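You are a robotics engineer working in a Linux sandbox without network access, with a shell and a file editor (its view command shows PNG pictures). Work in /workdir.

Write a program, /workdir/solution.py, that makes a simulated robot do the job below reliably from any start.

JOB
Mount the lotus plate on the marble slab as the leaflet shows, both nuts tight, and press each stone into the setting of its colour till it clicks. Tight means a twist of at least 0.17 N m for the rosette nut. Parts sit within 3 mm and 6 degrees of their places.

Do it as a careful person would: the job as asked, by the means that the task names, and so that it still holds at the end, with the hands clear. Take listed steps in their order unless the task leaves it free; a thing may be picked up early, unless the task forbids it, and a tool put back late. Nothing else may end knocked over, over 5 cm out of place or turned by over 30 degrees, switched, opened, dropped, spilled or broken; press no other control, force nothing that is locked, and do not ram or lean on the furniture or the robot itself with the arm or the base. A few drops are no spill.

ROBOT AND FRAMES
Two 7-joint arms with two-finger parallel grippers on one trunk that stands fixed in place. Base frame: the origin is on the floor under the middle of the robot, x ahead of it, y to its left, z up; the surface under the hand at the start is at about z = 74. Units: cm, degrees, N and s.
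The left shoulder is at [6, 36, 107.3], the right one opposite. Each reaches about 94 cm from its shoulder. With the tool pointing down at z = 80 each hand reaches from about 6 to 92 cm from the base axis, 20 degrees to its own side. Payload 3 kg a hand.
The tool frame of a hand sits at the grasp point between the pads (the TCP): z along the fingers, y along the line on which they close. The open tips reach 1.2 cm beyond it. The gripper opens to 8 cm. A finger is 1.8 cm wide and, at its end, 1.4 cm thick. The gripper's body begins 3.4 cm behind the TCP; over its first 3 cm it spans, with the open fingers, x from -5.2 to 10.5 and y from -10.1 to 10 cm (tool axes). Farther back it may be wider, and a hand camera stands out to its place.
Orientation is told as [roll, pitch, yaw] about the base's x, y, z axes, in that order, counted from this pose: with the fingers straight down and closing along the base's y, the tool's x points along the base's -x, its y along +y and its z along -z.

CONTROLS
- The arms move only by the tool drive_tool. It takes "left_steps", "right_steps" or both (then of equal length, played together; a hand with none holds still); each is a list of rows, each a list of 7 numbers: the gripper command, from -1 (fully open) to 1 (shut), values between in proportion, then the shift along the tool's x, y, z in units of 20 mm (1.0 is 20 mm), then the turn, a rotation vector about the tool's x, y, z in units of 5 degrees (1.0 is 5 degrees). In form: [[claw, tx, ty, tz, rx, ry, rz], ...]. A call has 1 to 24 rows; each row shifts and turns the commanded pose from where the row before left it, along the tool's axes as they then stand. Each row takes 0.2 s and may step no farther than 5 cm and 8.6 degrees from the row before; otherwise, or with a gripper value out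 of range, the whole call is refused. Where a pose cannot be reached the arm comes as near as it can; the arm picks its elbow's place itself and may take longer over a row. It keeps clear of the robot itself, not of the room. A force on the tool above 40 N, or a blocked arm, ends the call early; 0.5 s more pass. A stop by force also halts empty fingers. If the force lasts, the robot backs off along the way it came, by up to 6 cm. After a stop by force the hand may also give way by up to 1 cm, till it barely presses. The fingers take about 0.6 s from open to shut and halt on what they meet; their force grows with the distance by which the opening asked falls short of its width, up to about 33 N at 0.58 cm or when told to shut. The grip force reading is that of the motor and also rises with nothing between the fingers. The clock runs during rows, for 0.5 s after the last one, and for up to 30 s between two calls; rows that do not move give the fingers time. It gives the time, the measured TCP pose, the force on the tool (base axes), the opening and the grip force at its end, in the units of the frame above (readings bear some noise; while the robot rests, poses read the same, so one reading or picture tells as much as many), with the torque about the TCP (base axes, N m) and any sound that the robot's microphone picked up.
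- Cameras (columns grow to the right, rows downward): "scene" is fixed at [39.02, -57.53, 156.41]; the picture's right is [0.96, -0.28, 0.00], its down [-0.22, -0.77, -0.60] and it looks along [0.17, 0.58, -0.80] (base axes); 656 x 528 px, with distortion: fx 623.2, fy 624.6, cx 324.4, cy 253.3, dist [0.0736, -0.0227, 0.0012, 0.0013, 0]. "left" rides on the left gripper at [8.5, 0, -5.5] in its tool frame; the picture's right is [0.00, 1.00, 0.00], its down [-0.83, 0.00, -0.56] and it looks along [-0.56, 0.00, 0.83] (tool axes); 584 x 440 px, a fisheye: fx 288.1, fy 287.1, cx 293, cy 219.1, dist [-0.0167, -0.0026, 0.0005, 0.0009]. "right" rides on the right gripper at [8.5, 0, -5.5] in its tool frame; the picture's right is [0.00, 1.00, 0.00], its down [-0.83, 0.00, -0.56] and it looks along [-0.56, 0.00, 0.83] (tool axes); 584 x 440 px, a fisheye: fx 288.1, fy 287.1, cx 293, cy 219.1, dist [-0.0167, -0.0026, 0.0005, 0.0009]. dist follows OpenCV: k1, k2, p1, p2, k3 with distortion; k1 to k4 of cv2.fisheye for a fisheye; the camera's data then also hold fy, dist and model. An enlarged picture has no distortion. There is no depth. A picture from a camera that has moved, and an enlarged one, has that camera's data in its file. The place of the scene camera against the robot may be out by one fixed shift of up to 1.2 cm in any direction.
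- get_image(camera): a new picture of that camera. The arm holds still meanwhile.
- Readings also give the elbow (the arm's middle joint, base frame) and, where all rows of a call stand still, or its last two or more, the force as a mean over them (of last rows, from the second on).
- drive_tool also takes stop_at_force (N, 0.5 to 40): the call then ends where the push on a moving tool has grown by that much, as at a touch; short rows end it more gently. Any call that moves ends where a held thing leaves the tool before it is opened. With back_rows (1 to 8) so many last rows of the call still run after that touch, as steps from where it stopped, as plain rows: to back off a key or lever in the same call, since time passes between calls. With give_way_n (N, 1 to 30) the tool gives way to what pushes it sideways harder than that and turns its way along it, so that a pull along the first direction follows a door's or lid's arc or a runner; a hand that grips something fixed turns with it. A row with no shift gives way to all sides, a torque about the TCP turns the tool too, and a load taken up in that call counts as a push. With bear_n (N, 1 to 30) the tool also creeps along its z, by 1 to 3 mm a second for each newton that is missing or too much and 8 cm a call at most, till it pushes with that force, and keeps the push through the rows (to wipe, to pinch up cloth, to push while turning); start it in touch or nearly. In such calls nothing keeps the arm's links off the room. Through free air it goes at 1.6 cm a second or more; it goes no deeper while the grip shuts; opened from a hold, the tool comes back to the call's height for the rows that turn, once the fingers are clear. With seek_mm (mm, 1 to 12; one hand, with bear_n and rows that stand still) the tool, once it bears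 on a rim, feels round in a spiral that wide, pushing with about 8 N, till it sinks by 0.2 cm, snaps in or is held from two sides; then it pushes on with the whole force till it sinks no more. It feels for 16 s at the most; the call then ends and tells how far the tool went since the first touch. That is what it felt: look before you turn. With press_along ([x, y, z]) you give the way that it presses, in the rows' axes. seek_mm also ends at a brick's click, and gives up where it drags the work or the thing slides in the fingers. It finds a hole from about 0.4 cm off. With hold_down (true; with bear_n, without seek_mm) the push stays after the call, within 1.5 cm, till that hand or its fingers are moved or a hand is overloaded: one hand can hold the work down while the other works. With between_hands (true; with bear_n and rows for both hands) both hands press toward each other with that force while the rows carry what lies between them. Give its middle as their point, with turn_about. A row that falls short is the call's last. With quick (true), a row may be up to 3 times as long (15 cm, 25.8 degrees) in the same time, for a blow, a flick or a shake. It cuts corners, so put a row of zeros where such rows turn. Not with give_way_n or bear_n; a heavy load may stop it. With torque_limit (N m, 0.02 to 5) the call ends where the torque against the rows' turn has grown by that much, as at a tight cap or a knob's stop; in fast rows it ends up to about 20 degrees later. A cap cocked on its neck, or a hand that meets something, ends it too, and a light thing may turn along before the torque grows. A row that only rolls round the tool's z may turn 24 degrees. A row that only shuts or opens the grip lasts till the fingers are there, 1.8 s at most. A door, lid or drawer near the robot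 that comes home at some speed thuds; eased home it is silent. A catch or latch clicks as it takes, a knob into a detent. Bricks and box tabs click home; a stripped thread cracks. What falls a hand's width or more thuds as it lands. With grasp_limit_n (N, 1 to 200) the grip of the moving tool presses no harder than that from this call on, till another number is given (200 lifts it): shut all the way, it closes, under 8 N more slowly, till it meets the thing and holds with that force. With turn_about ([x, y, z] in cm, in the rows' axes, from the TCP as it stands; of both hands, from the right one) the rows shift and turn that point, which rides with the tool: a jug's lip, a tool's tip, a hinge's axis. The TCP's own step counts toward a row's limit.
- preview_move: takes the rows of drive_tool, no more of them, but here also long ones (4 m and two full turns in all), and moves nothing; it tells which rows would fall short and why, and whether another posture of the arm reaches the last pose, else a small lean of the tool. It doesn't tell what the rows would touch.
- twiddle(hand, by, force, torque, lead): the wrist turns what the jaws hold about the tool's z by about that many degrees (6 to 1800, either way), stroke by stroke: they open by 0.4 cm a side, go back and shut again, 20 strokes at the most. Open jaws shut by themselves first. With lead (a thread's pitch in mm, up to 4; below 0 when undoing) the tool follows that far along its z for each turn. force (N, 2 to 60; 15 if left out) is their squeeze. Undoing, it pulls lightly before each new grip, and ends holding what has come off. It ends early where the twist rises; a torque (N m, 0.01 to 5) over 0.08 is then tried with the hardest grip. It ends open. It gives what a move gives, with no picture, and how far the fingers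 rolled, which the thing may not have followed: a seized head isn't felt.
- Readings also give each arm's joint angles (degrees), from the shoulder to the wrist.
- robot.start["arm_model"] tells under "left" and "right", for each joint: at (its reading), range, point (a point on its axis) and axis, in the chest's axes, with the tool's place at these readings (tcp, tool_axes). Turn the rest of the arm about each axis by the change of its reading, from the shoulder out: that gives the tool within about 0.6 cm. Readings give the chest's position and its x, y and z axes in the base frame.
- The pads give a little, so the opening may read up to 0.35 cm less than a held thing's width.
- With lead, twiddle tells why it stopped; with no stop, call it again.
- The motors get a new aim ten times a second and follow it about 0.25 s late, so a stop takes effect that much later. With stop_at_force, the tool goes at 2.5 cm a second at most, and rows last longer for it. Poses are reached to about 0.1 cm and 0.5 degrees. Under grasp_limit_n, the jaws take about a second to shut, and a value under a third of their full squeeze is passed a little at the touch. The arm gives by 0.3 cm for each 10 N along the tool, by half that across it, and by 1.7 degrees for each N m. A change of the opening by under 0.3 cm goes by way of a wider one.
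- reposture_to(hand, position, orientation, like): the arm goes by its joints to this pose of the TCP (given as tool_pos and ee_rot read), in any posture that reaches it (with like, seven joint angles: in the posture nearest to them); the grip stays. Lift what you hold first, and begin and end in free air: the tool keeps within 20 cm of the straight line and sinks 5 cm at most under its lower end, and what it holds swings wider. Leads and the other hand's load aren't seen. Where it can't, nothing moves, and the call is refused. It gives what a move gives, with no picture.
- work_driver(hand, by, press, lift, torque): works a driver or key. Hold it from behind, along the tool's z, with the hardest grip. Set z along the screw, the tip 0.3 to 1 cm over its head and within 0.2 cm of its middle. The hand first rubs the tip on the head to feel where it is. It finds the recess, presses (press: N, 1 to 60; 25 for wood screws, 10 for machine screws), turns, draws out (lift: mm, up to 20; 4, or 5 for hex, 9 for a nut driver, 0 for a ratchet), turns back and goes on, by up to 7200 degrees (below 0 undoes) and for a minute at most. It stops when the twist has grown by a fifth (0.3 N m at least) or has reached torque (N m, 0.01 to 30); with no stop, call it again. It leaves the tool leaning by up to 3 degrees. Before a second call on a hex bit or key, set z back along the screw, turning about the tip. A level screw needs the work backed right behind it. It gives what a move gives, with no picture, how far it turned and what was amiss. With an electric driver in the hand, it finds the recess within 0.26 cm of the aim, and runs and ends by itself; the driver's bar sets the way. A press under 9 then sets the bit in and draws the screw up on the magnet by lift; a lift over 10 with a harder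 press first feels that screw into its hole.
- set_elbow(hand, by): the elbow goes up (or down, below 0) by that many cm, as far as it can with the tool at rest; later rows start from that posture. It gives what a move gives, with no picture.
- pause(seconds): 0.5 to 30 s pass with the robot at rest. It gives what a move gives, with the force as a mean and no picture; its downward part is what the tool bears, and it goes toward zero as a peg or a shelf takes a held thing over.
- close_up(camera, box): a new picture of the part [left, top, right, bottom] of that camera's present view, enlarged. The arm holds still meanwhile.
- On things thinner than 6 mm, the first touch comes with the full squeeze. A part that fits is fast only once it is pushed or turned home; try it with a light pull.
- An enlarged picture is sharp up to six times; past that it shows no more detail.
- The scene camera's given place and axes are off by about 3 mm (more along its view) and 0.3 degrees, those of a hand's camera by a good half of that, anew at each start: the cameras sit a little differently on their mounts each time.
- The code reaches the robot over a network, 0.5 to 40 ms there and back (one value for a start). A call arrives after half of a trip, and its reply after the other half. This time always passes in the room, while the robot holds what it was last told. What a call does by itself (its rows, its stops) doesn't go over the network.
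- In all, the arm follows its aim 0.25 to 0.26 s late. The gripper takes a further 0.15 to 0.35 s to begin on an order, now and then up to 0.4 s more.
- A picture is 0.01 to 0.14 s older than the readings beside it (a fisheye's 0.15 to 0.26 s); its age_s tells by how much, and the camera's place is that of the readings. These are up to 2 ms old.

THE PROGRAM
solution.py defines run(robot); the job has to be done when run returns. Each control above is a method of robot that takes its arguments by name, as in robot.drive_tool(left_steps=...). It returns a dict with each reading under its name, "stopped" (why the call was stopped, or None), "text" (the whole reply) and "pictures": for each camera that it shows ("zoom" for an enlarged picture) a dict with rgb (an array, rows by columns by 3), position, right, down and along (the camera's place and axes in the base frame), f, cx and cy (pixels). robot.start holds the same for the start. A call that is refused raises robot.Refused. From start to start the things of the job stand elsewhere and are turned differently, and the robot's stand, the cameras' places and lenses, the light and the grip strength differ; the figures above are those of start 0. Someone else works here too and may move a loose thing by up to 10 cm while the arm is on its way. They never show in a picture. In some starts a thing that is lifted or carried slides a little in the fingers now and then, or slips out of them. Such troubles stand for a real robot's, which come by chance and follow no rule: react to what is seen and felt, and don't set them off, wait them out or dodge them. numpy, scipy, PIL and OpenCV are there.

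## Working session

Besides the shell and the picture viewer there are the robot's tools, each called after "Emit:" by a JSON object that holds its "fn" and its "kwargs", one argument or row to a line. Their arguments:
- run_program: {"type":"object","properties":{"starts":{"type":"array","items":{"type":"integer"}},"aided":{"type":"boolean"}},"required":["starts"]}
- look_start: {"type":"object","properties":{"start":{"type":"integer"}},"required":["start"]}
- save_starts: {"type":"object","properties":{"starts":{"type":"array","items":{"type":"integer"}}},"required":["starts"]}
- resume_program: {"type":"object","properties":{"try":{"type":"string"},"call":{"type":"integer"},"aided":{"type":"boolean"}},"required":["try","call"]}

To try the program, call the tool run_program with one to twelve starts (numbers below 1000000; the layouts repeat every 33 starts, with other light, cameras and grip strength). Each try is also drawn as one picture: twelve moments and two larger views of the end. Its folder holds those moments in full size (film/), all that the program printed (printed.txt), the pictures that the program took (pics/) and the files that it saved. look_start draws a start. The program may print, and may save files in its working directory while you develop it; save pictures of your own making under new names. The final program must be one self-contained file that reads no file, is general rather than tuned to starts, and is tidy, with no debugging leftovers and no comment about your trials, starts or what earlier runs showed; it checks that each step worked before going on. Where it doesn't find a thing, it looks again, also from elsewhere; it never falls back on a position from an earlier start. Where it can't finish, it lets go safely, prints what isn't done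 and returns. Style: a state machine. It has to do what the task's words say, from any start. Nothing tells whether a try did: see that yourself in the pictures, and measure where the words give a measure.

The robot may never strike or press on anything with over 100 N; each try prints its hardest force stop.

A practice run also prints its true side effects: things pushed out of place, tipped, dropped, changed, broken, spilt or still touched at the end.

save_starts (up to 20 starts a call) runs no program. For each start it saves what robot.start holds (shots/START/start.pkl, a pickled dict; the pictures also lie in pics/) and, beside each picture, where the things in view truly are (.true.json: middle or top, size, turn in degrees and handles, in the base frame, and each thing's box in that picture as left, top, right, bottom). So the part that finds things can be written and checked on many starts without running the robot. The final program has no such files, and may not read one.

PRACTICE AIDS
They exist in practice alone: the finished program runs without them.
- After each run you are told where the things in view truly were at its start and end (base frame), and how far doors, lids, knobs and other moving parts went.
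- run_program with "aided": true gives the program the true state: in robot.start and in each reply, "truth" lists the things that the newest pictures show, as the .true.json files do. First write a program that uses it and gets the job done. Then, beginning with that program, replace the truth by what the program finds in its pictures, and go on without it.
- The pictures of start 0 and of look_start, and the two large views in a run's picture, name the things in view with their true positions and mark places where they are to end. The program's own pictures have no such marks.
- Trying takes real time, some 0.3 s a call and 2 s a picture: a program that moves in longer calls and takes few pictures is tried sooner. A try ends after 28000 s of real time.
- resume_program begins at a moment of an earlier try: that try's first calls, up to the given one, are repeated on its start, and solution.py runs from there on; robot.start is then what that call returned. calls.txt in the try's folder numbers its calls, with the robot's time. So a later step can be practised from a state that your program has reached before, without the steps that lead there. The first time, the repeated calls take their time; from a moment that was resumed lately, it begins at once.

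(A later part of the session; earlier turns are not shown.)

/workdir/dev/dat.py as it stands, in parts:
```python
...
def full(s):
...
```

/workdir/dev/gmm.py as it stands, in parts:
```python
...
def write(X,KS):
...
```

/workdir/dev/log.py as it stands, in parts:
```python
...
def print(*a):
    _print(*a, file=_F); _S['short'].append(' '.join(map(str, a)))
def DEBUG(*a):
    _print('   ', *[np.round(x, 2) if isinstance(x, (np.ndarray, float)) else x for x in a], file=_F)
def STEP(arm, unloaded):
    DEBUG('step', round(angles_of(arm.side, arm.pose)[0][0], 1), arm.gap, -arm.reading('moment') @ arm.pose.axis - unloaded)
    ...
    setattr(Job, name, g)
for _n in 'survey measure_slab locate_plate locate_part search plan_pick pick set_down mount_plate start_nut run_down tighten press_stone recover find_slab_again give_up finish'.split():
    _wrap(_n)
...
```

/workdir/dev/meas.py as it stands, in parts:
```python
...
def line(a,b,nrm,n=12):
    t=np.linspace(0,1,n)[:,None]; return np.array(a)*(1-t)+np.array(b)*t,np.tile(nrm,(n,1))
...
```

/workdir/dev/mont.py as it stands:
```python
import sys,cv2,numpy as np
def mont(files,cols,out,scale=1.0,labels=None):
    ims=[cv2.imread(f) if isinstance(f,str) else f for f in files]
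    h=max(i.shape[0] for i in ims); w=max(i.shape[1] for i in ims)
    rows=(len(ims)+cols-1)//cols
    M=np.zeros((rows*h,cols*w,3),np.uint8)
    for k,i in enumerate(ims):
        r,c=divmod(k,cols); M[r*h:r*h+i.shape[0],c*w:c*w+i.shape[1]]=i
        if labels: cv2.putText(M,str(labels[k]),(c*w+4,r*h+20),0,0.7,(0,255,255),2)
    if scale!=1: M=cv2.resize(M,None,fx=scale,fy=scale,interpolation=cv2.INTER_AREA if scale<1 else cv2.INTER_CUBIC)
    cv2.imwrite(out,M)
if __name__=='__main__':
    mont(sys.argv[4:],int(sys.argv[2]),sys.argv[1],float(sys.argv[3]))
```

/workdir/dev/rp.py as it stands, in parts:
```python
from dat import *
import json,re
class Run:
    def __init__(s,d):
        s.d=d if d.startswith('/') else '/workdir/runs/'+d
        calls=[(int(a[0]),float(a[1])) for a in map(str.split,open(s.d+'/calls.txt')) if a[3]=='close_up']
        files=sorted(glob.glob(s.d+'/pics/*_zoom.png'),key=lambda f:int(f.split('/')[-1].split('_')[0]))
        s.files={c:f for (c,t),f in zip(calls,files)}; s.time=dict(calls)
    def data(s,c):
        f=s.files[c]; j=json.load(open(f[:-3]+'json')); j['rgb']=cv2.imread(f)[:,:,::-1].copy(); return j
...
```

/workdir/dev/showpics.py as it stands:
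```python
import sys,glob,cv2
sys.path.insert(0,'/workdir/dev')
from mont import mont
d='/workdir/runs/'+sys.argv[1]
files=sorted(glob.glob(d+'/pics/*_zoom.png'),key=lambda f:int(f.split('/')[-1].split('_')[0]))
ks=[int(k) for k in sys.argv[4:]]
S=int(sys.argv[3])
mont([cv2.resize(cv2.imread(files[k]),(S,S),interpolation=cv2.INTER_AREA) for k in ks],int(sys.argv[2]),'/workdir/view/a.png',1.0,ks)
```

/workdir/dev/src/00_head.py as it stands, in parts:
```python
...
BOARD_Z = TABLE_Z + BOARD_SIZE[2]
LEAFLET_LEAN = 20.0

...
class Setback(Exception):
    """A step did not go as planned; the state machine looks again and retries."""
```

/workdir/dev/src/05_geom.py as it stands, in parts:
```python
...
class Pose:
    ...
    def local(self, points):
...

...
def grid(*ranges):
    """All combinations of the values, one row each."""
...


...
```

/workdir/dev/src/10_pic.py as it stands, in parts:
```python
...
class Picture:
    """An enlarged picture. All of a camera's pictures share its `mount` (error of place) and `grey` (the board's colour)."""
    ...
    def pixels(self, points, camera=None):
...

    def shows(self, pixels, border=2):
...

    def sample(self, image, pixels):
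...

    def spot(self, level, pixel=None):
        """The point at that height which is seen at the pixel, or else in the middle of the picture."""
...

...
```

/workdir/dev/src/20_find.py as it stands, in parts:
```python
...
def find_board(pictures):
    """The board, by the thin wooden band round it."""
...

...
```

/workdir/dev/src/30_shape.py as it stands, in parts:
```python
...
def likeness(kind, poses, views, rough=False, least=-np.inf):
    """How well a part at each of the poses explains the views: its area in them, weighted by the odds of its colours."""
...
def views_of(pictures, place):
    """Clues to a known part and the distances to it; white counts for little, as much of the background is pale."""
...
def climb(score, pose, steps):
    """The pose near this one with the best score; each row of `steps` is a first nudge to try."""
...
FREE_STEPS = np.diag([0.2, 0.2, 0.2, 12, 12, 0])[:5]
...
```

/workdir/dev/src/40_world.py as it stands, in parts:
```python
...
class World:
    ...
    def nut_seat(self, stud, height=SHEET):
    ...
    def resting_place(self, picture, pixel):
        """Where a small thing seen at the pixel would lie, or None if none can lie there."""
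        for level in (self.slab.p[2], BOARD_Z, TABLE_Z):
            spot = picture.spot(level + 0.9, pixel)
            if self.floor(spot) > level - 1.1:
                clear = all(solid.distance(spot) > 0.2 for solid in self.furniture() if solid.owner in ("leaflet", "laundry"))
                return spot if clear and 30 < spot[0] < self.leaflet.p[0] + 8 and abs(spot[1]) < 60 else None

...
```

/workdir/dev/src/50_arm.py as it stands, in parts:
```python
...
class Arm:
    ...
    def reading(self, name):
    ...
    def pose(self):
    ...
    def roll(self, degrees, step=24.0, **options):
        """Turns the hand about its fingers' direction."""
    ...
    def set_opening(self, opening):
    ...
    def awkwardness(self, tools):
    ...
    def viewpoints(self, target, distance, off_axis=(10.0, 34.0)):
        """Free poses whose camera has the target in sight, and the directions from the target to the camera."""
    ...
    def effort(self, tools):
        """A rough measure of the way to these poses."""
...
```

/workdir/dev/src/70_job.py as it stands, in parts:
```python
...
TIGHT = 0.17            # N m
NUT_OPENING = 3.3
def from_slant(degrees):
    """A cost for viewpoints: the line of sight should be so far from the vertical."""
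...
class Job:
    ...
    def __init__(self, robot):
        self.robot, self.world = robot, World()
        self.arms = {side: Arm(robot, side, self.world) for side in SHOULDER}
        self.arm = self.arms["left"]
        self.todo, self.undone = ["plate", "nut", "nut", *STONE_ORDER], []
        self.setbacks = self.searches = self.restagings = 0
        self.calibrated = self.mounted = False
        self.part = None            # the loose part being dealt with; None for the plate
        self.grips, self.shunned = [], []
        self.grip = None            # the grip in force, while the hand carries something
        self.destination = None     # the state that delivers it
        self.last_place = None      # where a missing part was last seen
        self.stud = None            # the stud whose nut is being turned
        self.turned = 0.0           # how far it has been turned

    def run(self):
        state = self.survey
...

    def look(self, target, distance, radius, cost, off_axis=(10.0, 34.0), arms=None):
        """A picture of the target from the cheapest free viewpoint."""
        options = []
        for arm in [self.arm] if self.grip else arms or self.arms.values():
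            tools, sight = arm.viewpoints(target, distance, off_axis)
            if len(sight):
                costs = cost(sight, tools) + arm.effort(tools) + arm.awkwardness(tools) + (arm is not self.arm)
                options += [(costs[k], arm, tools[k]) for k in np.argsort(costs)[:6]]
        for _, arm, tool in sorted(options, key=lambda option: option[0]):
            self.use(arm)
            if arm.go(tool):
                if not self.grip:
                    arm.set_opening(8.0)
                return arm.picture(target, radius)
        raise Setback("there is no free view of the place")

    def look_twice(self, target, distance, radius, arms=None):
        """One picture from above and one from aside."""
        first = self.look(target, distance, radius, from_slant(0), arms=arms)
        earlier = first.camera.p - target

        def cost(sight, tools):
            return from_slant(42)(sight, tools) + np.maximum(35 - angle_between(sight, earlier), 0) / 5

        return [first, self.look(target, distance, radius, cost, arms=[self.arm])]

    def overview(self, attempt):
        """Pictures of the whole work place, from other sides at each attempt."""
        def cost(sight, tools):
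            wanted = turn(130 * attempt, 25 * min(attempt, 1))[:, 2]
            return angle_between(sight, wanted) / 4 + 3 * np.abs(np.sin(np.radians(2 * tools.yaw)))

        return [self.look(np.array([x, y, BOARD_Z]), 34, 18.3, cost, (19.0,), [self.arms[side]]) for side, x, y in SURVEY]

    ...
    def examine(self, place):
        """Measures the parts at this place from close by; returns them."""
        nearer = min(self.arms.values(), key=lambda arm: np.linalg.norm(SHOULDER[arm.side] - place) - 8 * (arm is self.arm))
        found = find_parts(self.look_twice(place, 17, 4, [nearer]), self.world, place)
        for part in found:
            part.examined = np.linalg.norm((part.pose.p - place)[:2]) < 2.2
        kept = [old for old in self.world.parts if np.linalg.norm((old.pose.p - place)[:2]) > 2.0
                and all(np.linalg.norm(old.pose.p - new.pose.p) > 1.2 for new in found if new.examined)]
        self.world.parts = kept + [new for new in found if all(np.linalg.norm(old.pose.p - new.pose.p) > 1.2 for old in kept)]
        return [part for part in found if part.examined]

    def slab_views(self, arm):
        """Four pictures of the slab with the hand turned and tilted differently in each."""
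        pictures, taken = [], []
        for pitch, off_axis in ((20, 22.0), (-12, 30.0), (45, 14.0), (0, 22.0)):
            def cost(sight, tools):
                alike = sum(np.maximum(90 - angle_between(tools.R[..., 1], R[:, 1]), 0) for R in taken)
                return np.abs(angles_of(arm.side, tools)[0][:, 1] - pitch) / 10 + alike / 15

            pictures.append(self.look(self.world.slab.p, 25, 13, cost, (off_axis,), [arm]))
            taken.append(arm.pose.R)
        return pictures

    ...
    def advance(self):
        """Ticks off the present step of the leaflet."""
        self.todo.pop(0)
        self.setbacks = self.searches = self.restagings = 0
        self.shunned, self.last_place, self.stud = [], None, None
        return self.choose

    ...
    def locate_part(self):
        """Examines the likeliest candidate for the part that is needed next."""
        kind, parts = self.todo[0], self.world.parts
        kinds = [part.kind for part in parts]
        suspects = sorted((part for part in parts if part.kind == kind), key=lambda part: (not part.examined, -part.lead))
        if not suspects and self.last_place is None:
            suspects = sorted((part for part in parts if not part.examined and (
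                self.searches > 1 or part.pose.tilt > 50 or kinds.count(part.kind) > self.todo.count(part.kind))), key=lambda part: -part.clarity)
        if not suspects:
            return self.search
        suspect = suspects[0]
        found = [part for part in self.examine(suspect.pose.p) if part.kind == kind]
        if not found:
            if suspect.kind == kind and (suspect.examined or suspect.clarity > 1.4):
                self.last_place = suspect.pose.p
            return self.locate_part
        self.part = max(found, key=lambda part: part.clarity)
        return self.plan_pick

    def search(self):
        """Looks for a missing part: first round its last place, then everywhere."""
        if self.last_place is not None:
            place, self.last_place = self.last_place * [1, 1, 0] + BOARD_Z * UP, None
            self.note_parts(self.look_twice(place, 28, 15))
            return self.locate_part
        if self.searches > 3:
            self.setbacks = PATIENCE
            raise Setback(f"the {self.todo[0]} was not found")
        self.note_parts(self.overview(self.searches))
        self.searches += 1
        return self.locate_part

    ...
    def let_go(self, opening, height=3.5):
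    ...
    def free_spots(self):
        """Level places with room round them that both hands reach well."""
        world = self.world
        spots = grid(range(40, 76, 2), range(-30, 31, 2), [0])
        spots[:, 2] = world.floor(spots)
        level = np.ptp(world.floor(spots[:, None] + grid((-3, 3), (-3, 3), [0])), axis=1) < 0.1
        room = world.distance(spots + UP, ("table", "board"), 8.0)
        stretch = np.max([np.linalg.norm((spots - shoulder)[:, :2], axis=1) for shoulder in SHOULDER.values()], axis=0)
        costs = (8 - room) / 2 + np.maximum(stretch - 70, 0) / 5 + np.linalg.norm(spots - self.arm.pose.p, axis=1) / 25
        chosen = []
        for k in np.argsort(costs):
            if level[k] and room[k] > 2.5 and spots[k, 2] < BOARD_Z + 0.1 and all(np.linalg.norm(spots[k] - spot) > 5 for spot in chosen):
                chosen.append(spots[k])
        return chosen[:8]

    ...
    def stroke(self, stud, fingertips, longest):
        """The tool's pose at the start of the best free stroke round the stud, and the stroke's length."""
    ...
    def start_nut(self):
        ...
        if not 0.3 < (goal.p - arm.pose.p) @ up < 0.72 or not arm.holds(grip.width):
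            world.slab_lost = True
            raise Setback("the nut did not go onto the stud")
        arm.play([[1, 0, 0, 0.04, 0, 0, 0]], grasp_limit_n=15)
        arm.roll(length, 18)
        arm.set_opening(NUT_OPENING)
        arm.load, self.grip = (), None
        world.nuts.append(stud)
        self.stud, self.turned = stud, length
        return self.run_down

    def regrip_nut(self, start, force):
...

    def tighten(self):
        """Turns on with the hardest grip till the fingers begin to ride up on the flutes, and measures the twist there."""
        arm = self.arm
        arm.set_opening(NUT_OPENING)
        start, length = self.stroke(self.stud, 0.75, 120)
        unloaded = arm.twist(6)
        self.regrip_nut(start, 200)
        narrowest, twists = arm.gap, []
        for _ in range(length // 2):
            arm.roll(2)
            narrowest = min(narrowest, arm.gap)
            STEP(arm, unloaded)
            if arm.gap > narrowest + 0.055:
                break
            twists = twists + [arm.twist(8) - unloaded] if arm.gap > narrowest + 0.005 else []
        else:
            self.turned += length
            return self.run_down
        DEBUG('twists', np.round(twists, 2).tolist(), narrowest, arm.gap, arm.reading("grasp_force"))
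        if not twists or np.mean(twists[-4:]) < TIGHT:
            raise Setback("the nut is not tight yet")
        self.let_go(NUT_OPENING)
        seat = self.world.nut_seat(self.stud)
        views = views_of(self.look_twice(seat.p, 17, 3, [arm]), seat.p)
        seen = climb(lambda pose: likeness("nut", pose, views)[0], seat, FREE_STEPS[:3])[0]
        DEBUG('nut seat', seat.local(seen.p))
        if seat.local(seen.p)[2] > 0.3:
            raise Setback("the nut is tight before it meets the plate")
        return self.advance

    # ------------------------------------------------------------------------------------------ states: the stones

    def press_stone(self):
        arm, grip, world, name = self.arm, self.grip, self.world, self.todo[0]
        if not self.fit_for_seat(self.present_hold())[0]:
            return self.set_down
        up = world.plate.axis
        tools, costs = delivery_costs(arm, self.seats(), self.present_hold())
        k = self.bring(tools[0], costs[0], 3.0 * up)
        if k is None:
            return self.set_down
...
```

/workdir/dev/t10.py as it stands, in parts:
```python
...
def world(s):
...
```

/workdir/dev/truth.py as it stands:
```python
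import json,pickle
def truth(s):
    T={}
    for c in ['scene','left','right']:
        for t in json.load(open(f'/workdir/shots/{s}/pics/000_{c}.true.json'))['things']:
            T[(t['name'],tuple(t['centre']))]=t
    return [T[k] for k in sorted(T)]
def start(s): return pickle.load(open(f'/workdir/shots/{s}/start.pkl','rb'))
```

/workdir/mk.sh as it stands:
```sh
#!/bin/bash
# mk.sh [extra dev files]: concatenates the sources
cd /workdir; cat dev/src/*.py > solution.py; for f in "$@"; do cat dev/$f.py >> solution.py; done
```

View /workdir/view/a.png

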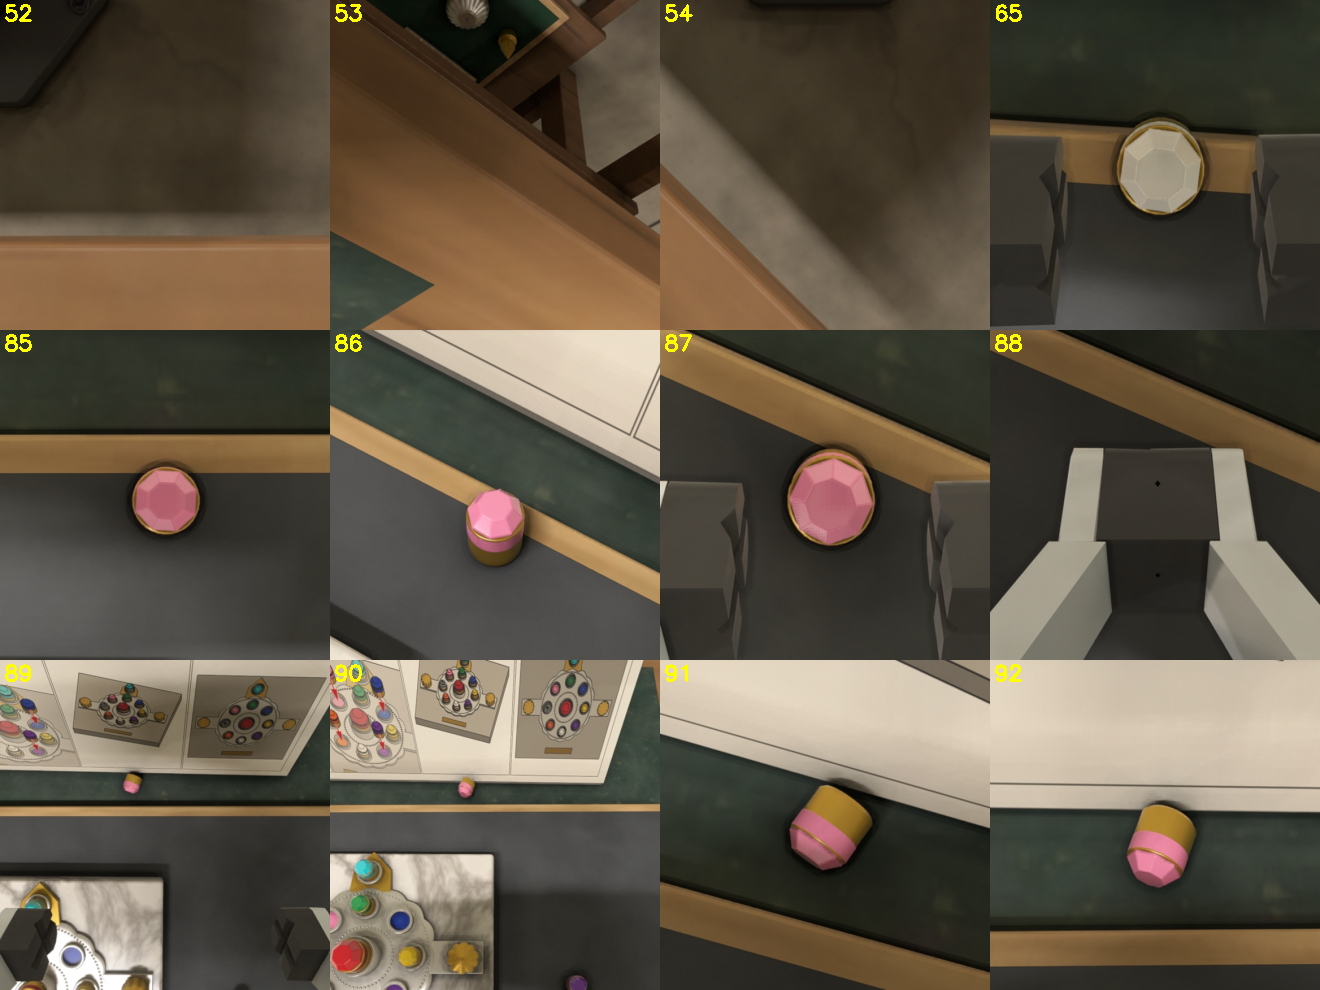

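```bash
cd /workdir; cat dev/dat.py | head -40; cat > dev/t11.py <<'E'
from rp import *
from mont import mont
ims=[]
for s in (107,110,123,99,125,130):
    r=Run(f'021_start{s}'); cs=sorted(r.files)[:6]
    W=np.zeros((120*4,90*4,3),np.uint8)
    pics=[Picture(r.data(c),np.zeros(6),np.full(3,85.)) for c in cs]
    b=find_board(pics); print(s,b.p.round(1),round(b.yaw,1))
    X,Y=np.meshgrid(np.arange(360)/4-55,np.arange(480)/4-60)
    P=b(np.dstack([X,Y,0*X-1.2]).reshape(-1,3)).reshape(480,360,3)
    for p in pics:
        px=p.pixels(P); m=p.shows(px); W[m]=p.sample(p.rgb,px)[m][:,::-1]
    for x in(-40,-30): cv2.line(W,((x+55)*4,0),((x+55)*4,480),(0,0,255),1)
    ims.append(W)
mont(ims,3,'/workdir/view/a.png')
E
./mk.sh; cd dev; python3 t11.py
```

```text
import sys,glob,pickle,cv2,numpy as np
sys.path[:0]=['/workdir','/workdir/dev']
from mont import mont
np.set_printoptions(suppress=True,precision=2,linewidth=200)
def load(s):
    f=sorted(glob.glob(f'/workdir/runs/*_start{s}/data.pkl'))[0]
    d=pickle.load(open(f,'rb'))
    for p in d['pics']: p['pic']['rgb']=cv2.imdecode(p['pic']['rgb'],1)
    return d
def have(): return sorted({int(f.split('start')[1].split('/')[0]) for f in glob.glob('/workdir/runs/*/data.pkl')})
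def B(im): return np.ascontiguousarray(im[:,:,::-1])
import solution as S
from solution import Pose,turn,unit,UP
def pics(d,tag,side=None):
    d.setdefault('mount',{k:np.zeros(6) for k in('left','right')}); d.setdefault('grey',{k:np.full(3,85.) for k in('left','right')})
    return [S.Picture(p['pic'],d['mount'][p['side']],d['grey'][p['side']],[Pose(*p['tool'])(f+0.08*np.sign(f-f.mean(0))*[1,0,1]) for f in S.finger_points(8)]) for p in d['pics'] if p['tag']==tag and side in(None,p['side'])]
def by(d,n): return [t for t in d['truth'] if t['name']==n]
def ortho(pic,frame,xr,yr,res,img=None):
    X,Y=np.meshgrid(np.arange(*xr,res),np.arange(*yr,res),indexing='ij')
    px=pic.pixels(frame(np.stack([X,Y,0*X],-1)))
    return pic.sample(pic.rgb if img is None else img,px),pic.shows(px)
def full(s):
    d=load(s); c=pickle.load(open(f'/workdir/dev/cache/{s}.pkl','rb'))
    for k,v in c.items(): d[k]=Pose(*v) if isinstance(v,tuple) else v
    d['parts']=[]
    raw=[p for p in d['pics'] if p['tag']=='part']; P=pics(d,'part')
    for i in range(0,len(raw),2):
        t=raw[i]['part']; d['parts'].append((t['name'].split()[0].replace('rosette','nut'),t,P[i:i+2]))
    return dTraceback (most recent call last):
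  File "/workdir/dev/t11.py", line 7, in <module>
    pics=[Picture(r.data(c),np.zeros(6),np.full(3,85.)) for c in cs]
          ^^^^^^^
NameError: name 'Picture' is not defined
```

View /workdir/view/a.png

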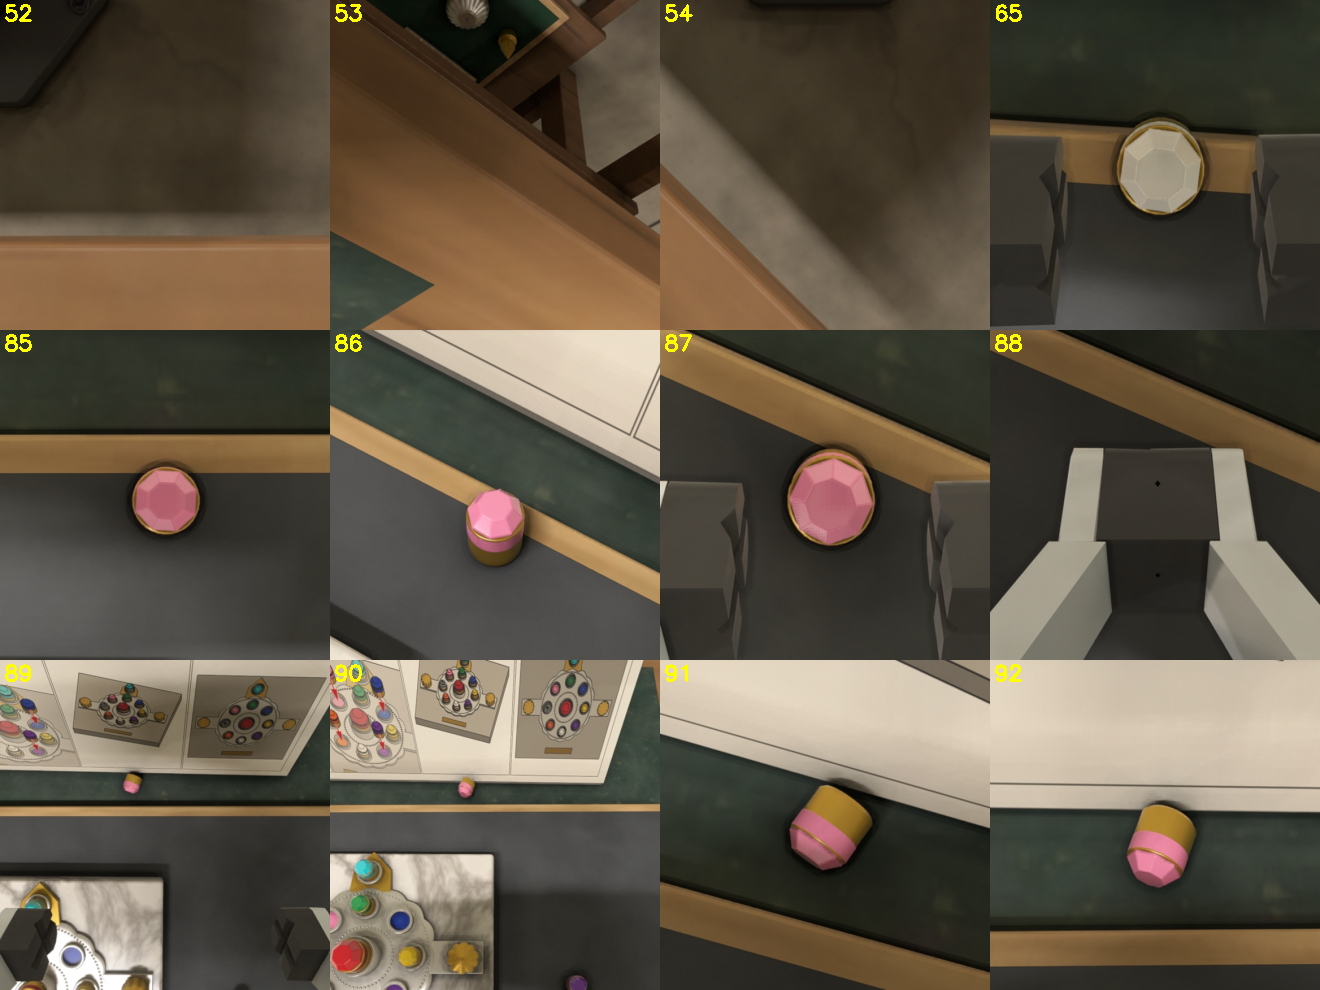

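```bash
cd /workdir/dev; sed -i 's/Picture(/S.Picture(/; s/find_board/S.find_board/' t11.py; sed -i "s#mont(ims,3,'/workdir/view/a.png')#mont(ims,6,'/workdir/view/a.png',0.6)#" t11.py; python3 t11.py && echo ok
```

```text
107 [77.   0.1 75.2] -0.0
110 [71.9  0.2 75.2] -0.0
123 [67.1 -0.1 75.2] -0.0
99 [67.1  0.3 75.2] -0.0
125 [ 67.1 -10.   75.2] -0.0
130 [72.3 -5.1 75.2] -0.0
ok
```

View /workdir/view/a.png

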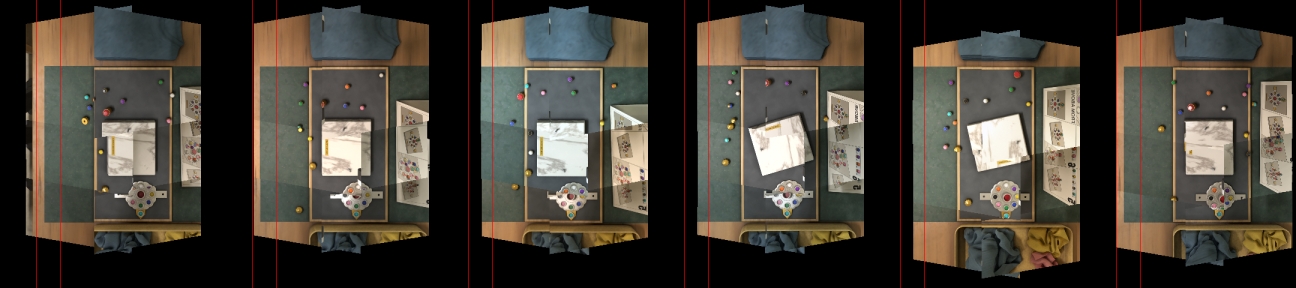

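```bash
cd /workdir; python3 - <<'E'
import re
def sub(f,a,b,n=1):
    s=open(f).read(); assert s.count(a)>=1,(f,a); 
    if n==1: assert s.count(a)==1,(f,a,s.count(a))
    open(f,'w').write(s.replace(a,b))
J='dev/src/70_job.py'; W='dev/src/40_world.py'; A='dev/src/50_arm.py'
sub('dev/src/00_head.py','LEAFLET_LEAN = 20.0','TABLE_EDGE = -41.0      # from the middle of the board\nLEAFLET_LEAN = 20.0')
sub(W,'30 < spot[0] < self.leaflet.p[0] + 8','self.board.p[0] + TABLE_EDGE + 1 < spot[0] < self.leaflet.p[0] + 8')
sub(J,'spots = grid(range(40, 76, 2), range(-30, 31, 2), [0])','spots = grid(np.arange(max(world.board.p[0] + TABLE_EDGE + 10, 40), 76, 2), range(-30, 31, 2), [0])')
# soft arm preference
sub(J,'''    def look(self, target, distance, radius, cost, off_axis=(10.0, 34.0), arms=None):
        """A picture of the target from the cheapest free viewpoint."""
        options = []
        for arm in [self.arm] if self.grip else arms or self.arms.values():
            tools, sight = arm.viewpoints(target, distance, off_axis)
            if len(sight):
                costs = cost(sight, tools) + arm.effort(tools) + arm.awkwardness(tools) + (arm is not self.arm)
''','''    def look(self, target, distance, radius, cost, off_axis=(10.0, 34.0), preferred=None):
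        """A picture of the target from the cheapest free viewpoint."""
        options = []
        for arm in [self.arm] if self.grip else self.arms.values():
            tools, sight = arm.viewpoints(target, distance, off_axis)
            if len(sight):
                costs = cost(sight, tools) + arm.effort(tools) + arm.awkwardness(tools)
                costs += (arm is not self.arm) + 50 * (preferred not in (None, arm))
''')
sub(J,'def look_twice(self, target, distance, radius, arms=None):','def look_twice(self, target, distance, radius, preferred=None):')
sub(J,'from_slant(0), arms=arms)','from_slant(0), preferred=preferred)')
sub(J,'cost, arms=[self.arm])]','cost, preferred=self.arm)]')
sub(J,'(19.0,), [self.arms[side]])','(19.0,), self.arms[side])')
sub(J,'self.look_twice(place, 17, 4, [nearer])','self.look_twice(place, 17, 4, nearer)')
sub(J,'''(off_axis,), [arm]))
            taken.append(arm.pose.R)''','''(off_axis,), arm))
            taken.append(self.arm.pose.R)''')
# candidates
sub(J,'''        kind, parts = self.todo[0], self.world.parts
        kinds = [part.kind for part in parts]
        suspects''','''        kind, kinds = self.todo[0], [part.kind for part in self.world.parts]
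        parts = [part for part in self.world.parts if all(np.linalg.norm(part.pose.p - place) > 1.2 for place in self.ruled_out)]
        suspects''')
sub(J,'''            suspects = sorted((part for part in parts if not part.examined and (
                self.searches > 1 or part.pose.tilt > 50 or kinds.count(part.kind) > self.todo.count(part.kind))), key=lambda part: -part.clarity)
''','''            suspects = sorted((part for part in parts if part.pose.tilt > 50 or kinds.count(part.kind) > self.todo.count(part.kind)
                               or self.searches > 1 + part.examined), key=lambda part: -part.clarity)
''')
sub(J,'''        suspect = suspects[0]
        found = [part for part in self.examine(suspect.pose.p) if part.kind == kind]
        if not found:
            if suspect.kind == kind and (suspect.examined or suspect.clarity > 1.4):
                self.last_place = suspect.pose.p
            return self.locate_part
        self.part = max(found, key=lambda part: part.clarity)
''','''        suspect = suspects[0]
        self.ruled_out.append(suspect.pose.p)
        seen = self.examine(suspect.pose.p)
        found = [part for part in seen if part.kind == kind]
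        if not found:
            self.ruled_out += [part.pose.p for part in seen]
            if suspect.kind == kind and (suspect.examined or suspect.clarity > 1.4):
                self.last_place = suspect.pose.p
            return self.locate_part
        self.part, self.ruled_out = max(found, key=lambda part: part.clarity), []
''')
sub(J,'''        if self.last_place is not None:
            place, self.last_place''','''        self.ruled_out = []
        if self.last_place is not None:
            place, self.last_place''')
sub(J,'''        self.last_place = None      # where a missing part was last seen
''','''        self.last_place = None      # where a missing part was last seen
        self.ruled_out = []         # places where it has been looked for
''')
sub(J,'''        self.turned = 0.0           # how far it has been turned
''','''        self.turned = 0.0           # how far it has been turned
        self.bites = 0              # how often the pads have borne hard on it
''')
sub(J,'self.shunned, self.last_place, self.stud = [], None, None','self.shunned, self.ruled_out, self.last_place, self.stud = [], [], None, None')
sub(J,'self.stud, self.turned = stud, length','self.stud, self.turned, self.bites = stud, length, 0')
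s=open(J).read()
a=s.index('    def tighten(self):'); b=s.index('    # ------------------------------------------------------------------------------------------ states: the stones')
s=s[:a]+'''    def tighten(self):
        """Turns on with the hardest grip. The pads bite just past each flat of the nut, and there the twist is measured.

        Every bite draws the nut a little tighter, so the margin that is asked for shrinks with their number.
        """
        arm = self.arm
        arm.set_opening(NUT_OPENING)
        start, length = self.stroke(self.stud, 0.75, 120)
        unloaded = arm.twist(4)
        self.regrip_nut(start, 200)
        narrowest, rolled, twist = arm.gap, 0.0, 0.0
        while rolled < length - 4:
            step = 1.5 if arm.gap < narrowest + 0.05 else 4.0
            arm.roll(step)
            rolled, narrowest = rolled + step, min(narrowest, arm.gap)
            STEP(arm, unloaded)
            if arm.gap < narrowest + 0.05:
                if arm.twist(3) - unloaded > TIGHT - 0.02:
                    twist = max(twist, arm.twist(10) - unloaded)
            elif twist > 0:
                self.bites += 1
                DEBUG('bite', self.bites, twist, narrowest, arm.reading("grasp_force"))
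                if self.bites > 1 and twist > TIGHT + max(0.12 - 0.015 * self.bites, 0):
                    print(f"A nut holds a twist of {twist:.2f} N m.")
                    return self.inspect_nut
                twist = 0.0
        self.turned += length
        return self.run_down

    def inspect_nut(self):
        self.let_go(NUT_OPENING)
        seat = self.world.nut_seat(self.stud)
        views = views_of(self.look_twice(seat.p, 17, 3, self.arm), seat.p)
        seen = climb(lambda pose: likeness("nut", pose, views)[0], seat, FREE_STEPS[:3])[0]
        DEBUG('nut seat', seat.local(seen.p))
        if seat.local(seen.p)[2] > 0.3:
            raise Setback("the nut is tight before it meets the plate")
        return self.advance

'''+s[b:]
open(J,'w').write(s)
sub('dev/log.py','run_down tighten press','run_down tighten inspect_nut press')
E
sed -n '/def run_down/,/def tighten/p' dev/src/70_job.py
```

```text
    def run_down(self):
        """Spins the nut down with a light grip till it meets the plate."""
        start, length = self.stroke(self.stud, 1.0, 216)
        while self.turned < 2 * THREAD_TURNS:
            self.regrip_nut(start, 15)
            stopped = self.arm.roll(length, torque_limit=0.07)
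            rolled = angles_of(self.arm.side, start)[1] - angles_of(self.arm.side, self.arm.pose)[1]
            self.turned += max(rolled, 60)
            DEBUG('stroke', round(rolled), round(self.turned), bool(stopped), self.arm.reading("moment"), self.arm.reading("ft_force"), self.arm.gap)
            if self.turned > THREAD_TURNS * (0.7 if stopped else 1.15):
                return self.tighten
        self.setbacks = PATIENCE
        raise Setback("the nut turns without getting tight")

    def tighten(self):
```

```bash
cd /workdir; cat > dev/tl.sh <<'E'
#!/bin/bash
# tl.sh run from to : compact log between two patterns
awk "/$2/,/$3/" /workdir/runs/$1/log.txt | grep -v "plate \[\|step \|stroke \|stopped stopped in row [0-9]* (.* hand): \(the force\|it sank\)" | cut -c1-${4:-200} | sed 's/^    pic /p/; s/stopped in row.*sank.*//' | tr '\n' ';' | sed "s/> \([a-z_]*\) \['[a-z]*'\]/>\1/g; s/ cpu=[0-9]*//g; s/  */ /g" | cut -c1-${5:-5000}; echo
E
chmod +x dev/tl.sh; dev/tl.sh 021_start123 'locate_part ..orange' 'locate_part ..purple'; echo; dev/tl.sh 021_start105 'locate_part ..nut' 'locate_part ..red' 170 3800; echo;  dev/tl.sh 021_start130 'locate_part ..teal' 'locate_part ..white'; echo; grep -B14 -A22 "stopped on its way" runs/021_start111/log.txt | cut -c1-150 | tr '\n' ';' | sed 's/  */ /g'
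```

```text
>locate_part r t=1022;p69;p70;>plan_pick r t=1031;>pick r t=1031;pick: no way was found to grip it;>recover r t=1031;>locate_part r t=1031;p71;p72;>plan_pick r t=1054;>pick r t=1054;pick: no way was found to grip it;>recover r t=1054;>locate_part r t=1054;p73;p74;>plan_pick r t=1077;>pick r t=1077;pick: no way was found to grip it;>recover r t=1077;>locate_part r t=1077;p75;p76;>plan_pick r t=1097;>pick r t=1097;pick: no way was found to grip it;>recover r t=1097;>locate_part r t=1097;p77;p78;>plan_pick r t=1118; plan ('orange', [87.53, -24.62, 74.77], 90) set_down right 9.5 [189. 39. 13.] [-0.53 0. 1.21] 0.75 [('orange stone', [87.5, -24.7, 74.8], 90)];>pick r t=1118;p79;>set_down r t=1144;p80; hold orange [-0.48 0. 0.58] -1.13 2.72 2.19;>locate_part r t=1155;p81;p82;>plan_pick r t=1162; plan ('orange', [47.23, -19.87, 74.83], 0) press_stone right 3.0 [180. 0. 0.] [0. 0. 1.15] 1.0 [('orange stone', [47.2, -20.0, 74.8], 0)];>pick r t=1162;p83;>press_stone r t=1176;p84; hold orange [-0. 0. 0.02] 2.44 2.67 2.65;p85; heard snap; push orange [-0.04 0.07 0.04] [ 1.1 -1. -5.4] ['snap'];>locate_part r t=1189;


>locate_part l t=139;p20;p21;>plan_pick l t=146; plan ('nut', [54.72, 19.47, 74.9], 0) set_down left 4.7 [-176. 24. 0.] [0.51 0. 1.08] 1.0 [('rosette nut', [54.7, 19.5, 74.9], 0)];>pick l t=146;p22;>set_down l t=165;p23; hold nut [ 0.02 -0. -0.04] 1.11 3.32 3.31;>locate_part l t=173;p24;p25;>plan_pick l t=178; plan ('nut', [51.85, 15.83, 74.9], 0) start_nut left 2.0 [-180. 0. 0.] [0. 0. 0.86] 1.0 [('rosette nut', [51.8, 15.9, 74.9], 0)];>pick l t=178;p26;>start_nut l t=192;p27; hold nut [0. 0. 0.08] 2.51 3.3 3.26;p28; nut touch [-0.08 0. 0.48] [ 0.2 -0.7 0.9] 216;>run_down l t=211;>tighten l t=307; twists [0.14, 0.07, 0.11, 0.08] 2.44 2.5 24.9;tighten: the nut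 is not tight yet;>recover l t=364;>run_down l t=367;>tighten l t=376; twists [0.13, 0.11] 2.42 2.49 25.0;tighten: the nut is not tight yet;>recover l t=428;>run_down l t=432;>tighten l t=442; twists [0.17, 0.18] 2.41 2.49 25.1;p29;p30; nut seat [ 0.07 0.1 -0.07];>locate_part l t=490;p31;p32;>plan_pick l t=499; plan ('nut', [61.96, 24.8, 76.1], 0) start_nut left 5.5 [90. -6. 0.] [-0.03 0. 0.96] 1.0 [('rosette nut', [61.9, 24.8, 76.1], 0)];>pick l t=499;p33;>start_nut l t=521;start_nut: the hand has no room to turn the nut;>recover l t=521;>start_nut l t=523;start_nut: the hand has no room to turn the nut;>recover l t=523;>set_down l t=524;p34; hold nut [ 0. -0. 0.] -0.32 3.34 3.34;>locate_part l t=533;p35;p36;>plan_pick l t=540; plan ('nut', [52.04, 15.99, 74.9], 0) start_nut right 2.5 [-2. -6. -0.] [-0.03 0. 0.96] 1.0 [('rosette nut', [52.1, 16.0, 74.9], 0)];>pick l t=540;p37;>start_nut r t=559;p38; hold nut [-0.01 0. -0.1 ] -1.16 3.23 3.2;p39; nut touch [0.16 0.06 0.52] [0.9 1.4 1. ] 216;>run_down r t=579;>tighten r t=668; twists [0.09, 0.1, 0.11, 0.09, 0.09] 2.43 2.52 25.6;tighten: the nut is not tight yet;>recover r t=753;>run_down r t=756;>tighten r t=767; twists [0.13, 0.12, 0.11] 2.42 2.48 25.1;tighten: the nut is not tight yet;>recover r t=813;>run_down r t=816;>tighten r t=826; twists [0.19, 0.14, 0.1, 0.11, 0.04] 2.45 2.51 24.6;tighten: the nut is not tight yet;>recover r t=890;>run_down r t=893;>tighten r t=906; twists [0.13] 2.42 2.48 25.3;tighten: the nut is not tight yet;>recover r t=932;>run_down r t=935;>tighten r t=948; twists [0.2, 0.16, 0.14] 2.42 2.48 25.1;tighten: the nut is not tight yet;>recover r t=993;>tighten r t=996; twists [0.12, 0.14] 2.43 2.51 25.2;tighten: the nut is not tight yet;>recover r t=1043;>tighten r t=1047; twists [0.06, 0.12, 0.08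] 2.42 2.48 25.3;tighten: the nut is not tight yet;>recover r t=1095;>give_up r t=1098;>locate_part r t=1098;


>locate_part r t=694;p39;p40;>plan_pick r t=708; plan ('teal', [89.53, -22.06, 74.77], 90) set_down right 11.0 [ 7. -24. -0.] [0.64 0. 0.99] 1.0 [('teal stone', [89.5, -22.1, 74.8], 90)];>pick r t=708;p41;>set_down r t=724;p42; hold teal [-0.01 0. -0.02] -2.06 3.1 3.1;>locate_part r t=734;p43;p44;>plan_pick r t=740; plan ('teal', [51.83, -12.24, 74.77], 90) set_down right 5.9 [-0. 36. -0.] [-0.14 0. 1.12] 1.0 [('teal stone', [51.9, -12.3, 74.8], 90)];>pick r t=740;p45;>set_down r t=754;p46; hold teal [-0.01 -0. 0.01] 1.77 3.27 3.24;>locate_part r t=763;p47;p48;>plan_pick r t=770; plan ('teal', [51.52, -12.01, 74.83], 0) press_stone right 3.2 [-0. -6. 0.] [-0.02 0. 1.15] 1.0 [('teal stone', [51.6, -12.1, 74.8], 0)];>pick r t=770;p49;>press_stone r t=780;p50; hold teal [ 0. -0. 0.04] 1.92 2.77 2.74;p51; push teal [-0.06 -0.04 -0.25] [ 0. 0.3 -0.3] []; heard snap; seek teal [ 0.03 -0.05 -0. ] [ 0.7 -0.5 0.1] ['snap'] ;>locate_part r t=797;p52;p53;>plan_pick r t=817; plan ('black', [86.88, -1.35, 76.04], 0) set_down right 9.9 [162. 29. -16.] [-0.72 0. 1.17] 0.75 [('black stone', [86.9, -1.4, 76.0], 0)];>pick r t=817;p54;pick: the fingers met something on their way down;>recover r t=847;>locate_part r t=848;p55;p56;>plan_pick r t=861; plan ('black', [86.88, -1.34, 76.04], 0) set_down right 12.8 [165. 29. -16.] [-0.72 0. 1.17] 0.75 [('black stone', [86.9, -1.4, 76.0], 0)];>pick r t=861;p57;>set_down r t=900;p58; hold black [-0.13 0. 0.23] 1.26 1.68 1.43;>locate_part r t=911;p59;p60;>plan_pick r t=917; plan ('black', [52.07, -2.11, 74.83], 0) press_stone right 2.8 [170. -0. -0.] [0. 0. 1.15] 1.0 [('black stone', [52.0, -2.1, 74.8], 0)];>pick r t=917;p61;>press_stone r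 t=930;p62; hold black [ 0. -0. -0.] -0.41 2.33 2.32;p63; heard snap; push black [ 0.04 0.01 -0. ] [-1. -1.3 -0.6] ['snap'];>locate_part r t=944;


 pic 59; plate [0. 0.09 0. ]; heard snap; stopped stopped in row 7 (right hand): the force on the tool changed by as much as was asked; the commanded pose now l; push white [ 0.09 0.05 -0.02] [ 0. -0.8 1.1] ['snap'];> locate_part ['yellow'] r t=852 cpu=69; pic 60; pic 61;> plan_pick ['yellow'] r t=865 cpu=72; plan ('yellow', [81.29, -24.04, 76.04], 0) press_stone right 3.0 [40. -6. -0.] [-0.02 0. 1.15] 1.0 [('yellow stone', [81.3, -24.0, 76.0], 0)];> pick ['yellow'] r t=865 cpu=73; pic 62;> press_stone ['yellow'] r t=882 cpu=73; stopped stopped in row 9 (right hand): the held thing left the tool; the commanded pose is now the measured one;press_stone: the right hand was stopped on its way: stopped in row 9 (right hand): the held thing left the tool; the commanded pose is now the measure;> recover ['yellow'] r t=884 cpu=73;> locate_part ['yellow'] r t=886 cpu=73;> search ['yellow'] r t=886 cpu=73; pic 63; pic 64;> locate_part ['yellow'] r t=894 cpu=79; pic 65; pic 66;> plan_pick ['yellow'] r t=904 cpu=82; plan ('yellow', [74.15, -15.13, 76.04], 0) press_stone right 2.8 [120. 0. -0.] [0. 0. 1.15] 1.0 [('yellow stone', [74.2, -15.0, 76.0], 0)];> pick ['yellow'] r t=904 cpu=83; pic 67;> press_stone ['yellow'] r t=919 cpu=84; pic 68; hold yellow [ 0. 0. -0.03] 1.35 1.99 1.93; pic 69; plate [ 0.03 -0.07 0. ]; heard snap; stopped stopped in row 8 (right hand): the force on the tool changed by as much as was asked; the commanded pose now l; push yellow [ 0. -0.08 -0. ] [-0.1 0.9 0.5] ['snap'];> locate_part ['green'] r t=931 cpu=84; pic 70;
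```

```bash
cd /workdir; python3 dev/showpics.py 021_start123 4 320 69 70 79 80 && cp view/a.png view/b.png && python3 dev/showpics.py 021_start130 4 320 52 53 54 58 && python3 -c "
import cv2,numpy as np
cv2.imwrite('view/a.png',np.vstack([cv2.imread('view/b.png'),cv2.imread('view/a.png')]))"; cat dev/fake.py; sed -n 1,200p dev/t10.py
```

```text
import numpy as np
from truth import *
from scipy.spatial.transform import Rotation as Rot
R0=np.diag([-1.,1,-1])
class Fake:
    class Refused(Exception): pass
    def __init__(s,n):
        s.start=start(n); s.T=truth(n); s.st={k:v for k,v in s.start.items() if k!='pictures'}; s.st['pictures']={}; s.calls=0
    def pose(s,h): return np.array(s.st[h+'_tool_pos'],float),Rot.from_euler('xyz',s.st[h+'_ee_rot'],degrees=True).as_matrix()@R0
    def drive_tool(s,**k):
        s.calls+=1
        for h in('left','right'):
            rows=k.get(h+'_steps')
            if not rows: continue
            assert len(rows)<=24
            p,R=s.pose(h)
            for r in rows:
                r=np.array(r); assert np.linalg.norm(r[1:4])*2<=5.001 and (np.linalg.norm(r[4:])*5<=8.6 or np.abs(r[1:6]).max()==0),r
                p=p+R@r[1:4]*2; R=R@Rot.from_rotvec(r[4:]*5,degrees=True).as_matrix(); s.st['time']+=0.2
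            s.st=dict(s.st); s.st[h+'_tool_pos']=list(p); s.st[h+'_ee_rot']=list(Rot.from_matrix(R@R0).as_euler('xyz',degrees=True)); s.st[h+'_finger_gap']=4*(1-r[0])
        s.st['stopped']=None; s.st['time']+=0.5
        return s.st
    def preview_move(s,**k): return dict(text='every row is in reach')
    def close_up(s,camera,box):
        p,R=s.pose(camera)
        z=dict(rgb=np.zeros((584,584,3),np.uint8),position=p+R@[8.5,0,-5.5],right=R[:,1],down=R@[-.8267,0,-.5627],along=R@[-.5627,0,.8267],f=1000,cx=292,cy=292)
        return dict(s.st,pictures=dict(zoom=z),truth=s.T)
    def pause(s,seconds): return s.st
from dat import *
import time,os
from fake import Fake
def world(s):
    d=full(s); W=S.World(d['board'],d['leaflet'],d['slab'],d['slab'])
    f=f'cache/parts{s}.pkl'
    if not os.path.exists(f):
        W.plate=d['plate']; L=[]
        for k0,t,P in d['parts']:
            c0=np.array(t['centre']); parts=S.find_parts(P,W,c0)
            if parts: p=min(parts,key=lambda p:np.linalg.norm(p.pose.p-c0)); L.append((p.kind,p.pose.p,p.pose.R))
        pickle.dump(L,open(f,'wb')); W.plate=d['slab']
    W.parts=[S.Part(k,Pose(p,R),2,2) for k,p,R in pickle.load(open(f,'rb'))]
    return W,d
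if __name__=='__main__':
  for s in map(int,sys.argv[1:]):
    W,d=world(s); F=Fake(s%33); arms=[S.Arm(F,k,W) for k in('left','right')]; o=[]
    for k in ['nut','nut',*S.STONE_ORDER]:
        c=[p for p in W.parts if p.kind==k]
        if not c: o.append(k+' NONE'); continue
        p=c[0]; t0=time.time(); H=S.ways_to_hold(p.shape); G=[]; how='D'
        if p.pose.tilt<1:
            tips=H.fingertips(p.shape)
            if k=='nut': seat=W.nut_seat(-8.8 if not W.nuts else 8.8,1.3); h=H[(tips>0.25)&(H.poses.tilt>179)&(np.abs(H.poses.p[:,0])<0.01)]
            else: seat=W.seat(k); h=H[(tips>S.mouth(k)[1]-0.4+0.12)&(H.poses.tilt>120)]
            G=S.plan_grips(arms,p.pose,h,[p],lambda a,h:S.delivery_costs(a,seat@S.SPINS,h)[1].min(1))
        if not G:
            how='R'; c=S.set_down_costs(p.shape,H.poses).min(1); G=S.plan_grips(arms,p.pose,S.Holds(H.poses,H.widths,H.costs+c),[p])
        if G:
            g=G[0]; a=S.angles_of(g.arm.side,g.tool)[0]; c=S.set_down_costs(p.shape,g.hold.flat())[0]; pit=S.SET_DOWN_PITCHES[c.argmin()]
            if how=='R' or g.cost>4.5 or time.time()-t0>3: o.append(f"{k}/{p.pose.tilt:.0f} {how}{g.arm.side[0]} c{g.cost:.1f} {a.round()} op{g.opening-g.width:.1f} t{time.time()-t0:.0f}"+(f" ->{(Pose(R=S.hand_turn(0,pit))@g.hold).tilt:.0f}@{pit}" if how=='R' else ''))
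        else: o.append(f'{k}/{p.pose.tilt:.0f} FAIL {p.pose.p} t{time.time()-t0:.0f}')
        W.parts.remove(p)
        if k=='nut': W.nuts.append(-8.8 if not W.nuts else 8.8)
        else: W.filled.append(k)
    print(s,*o,sep='\n   ',flush=True)
```

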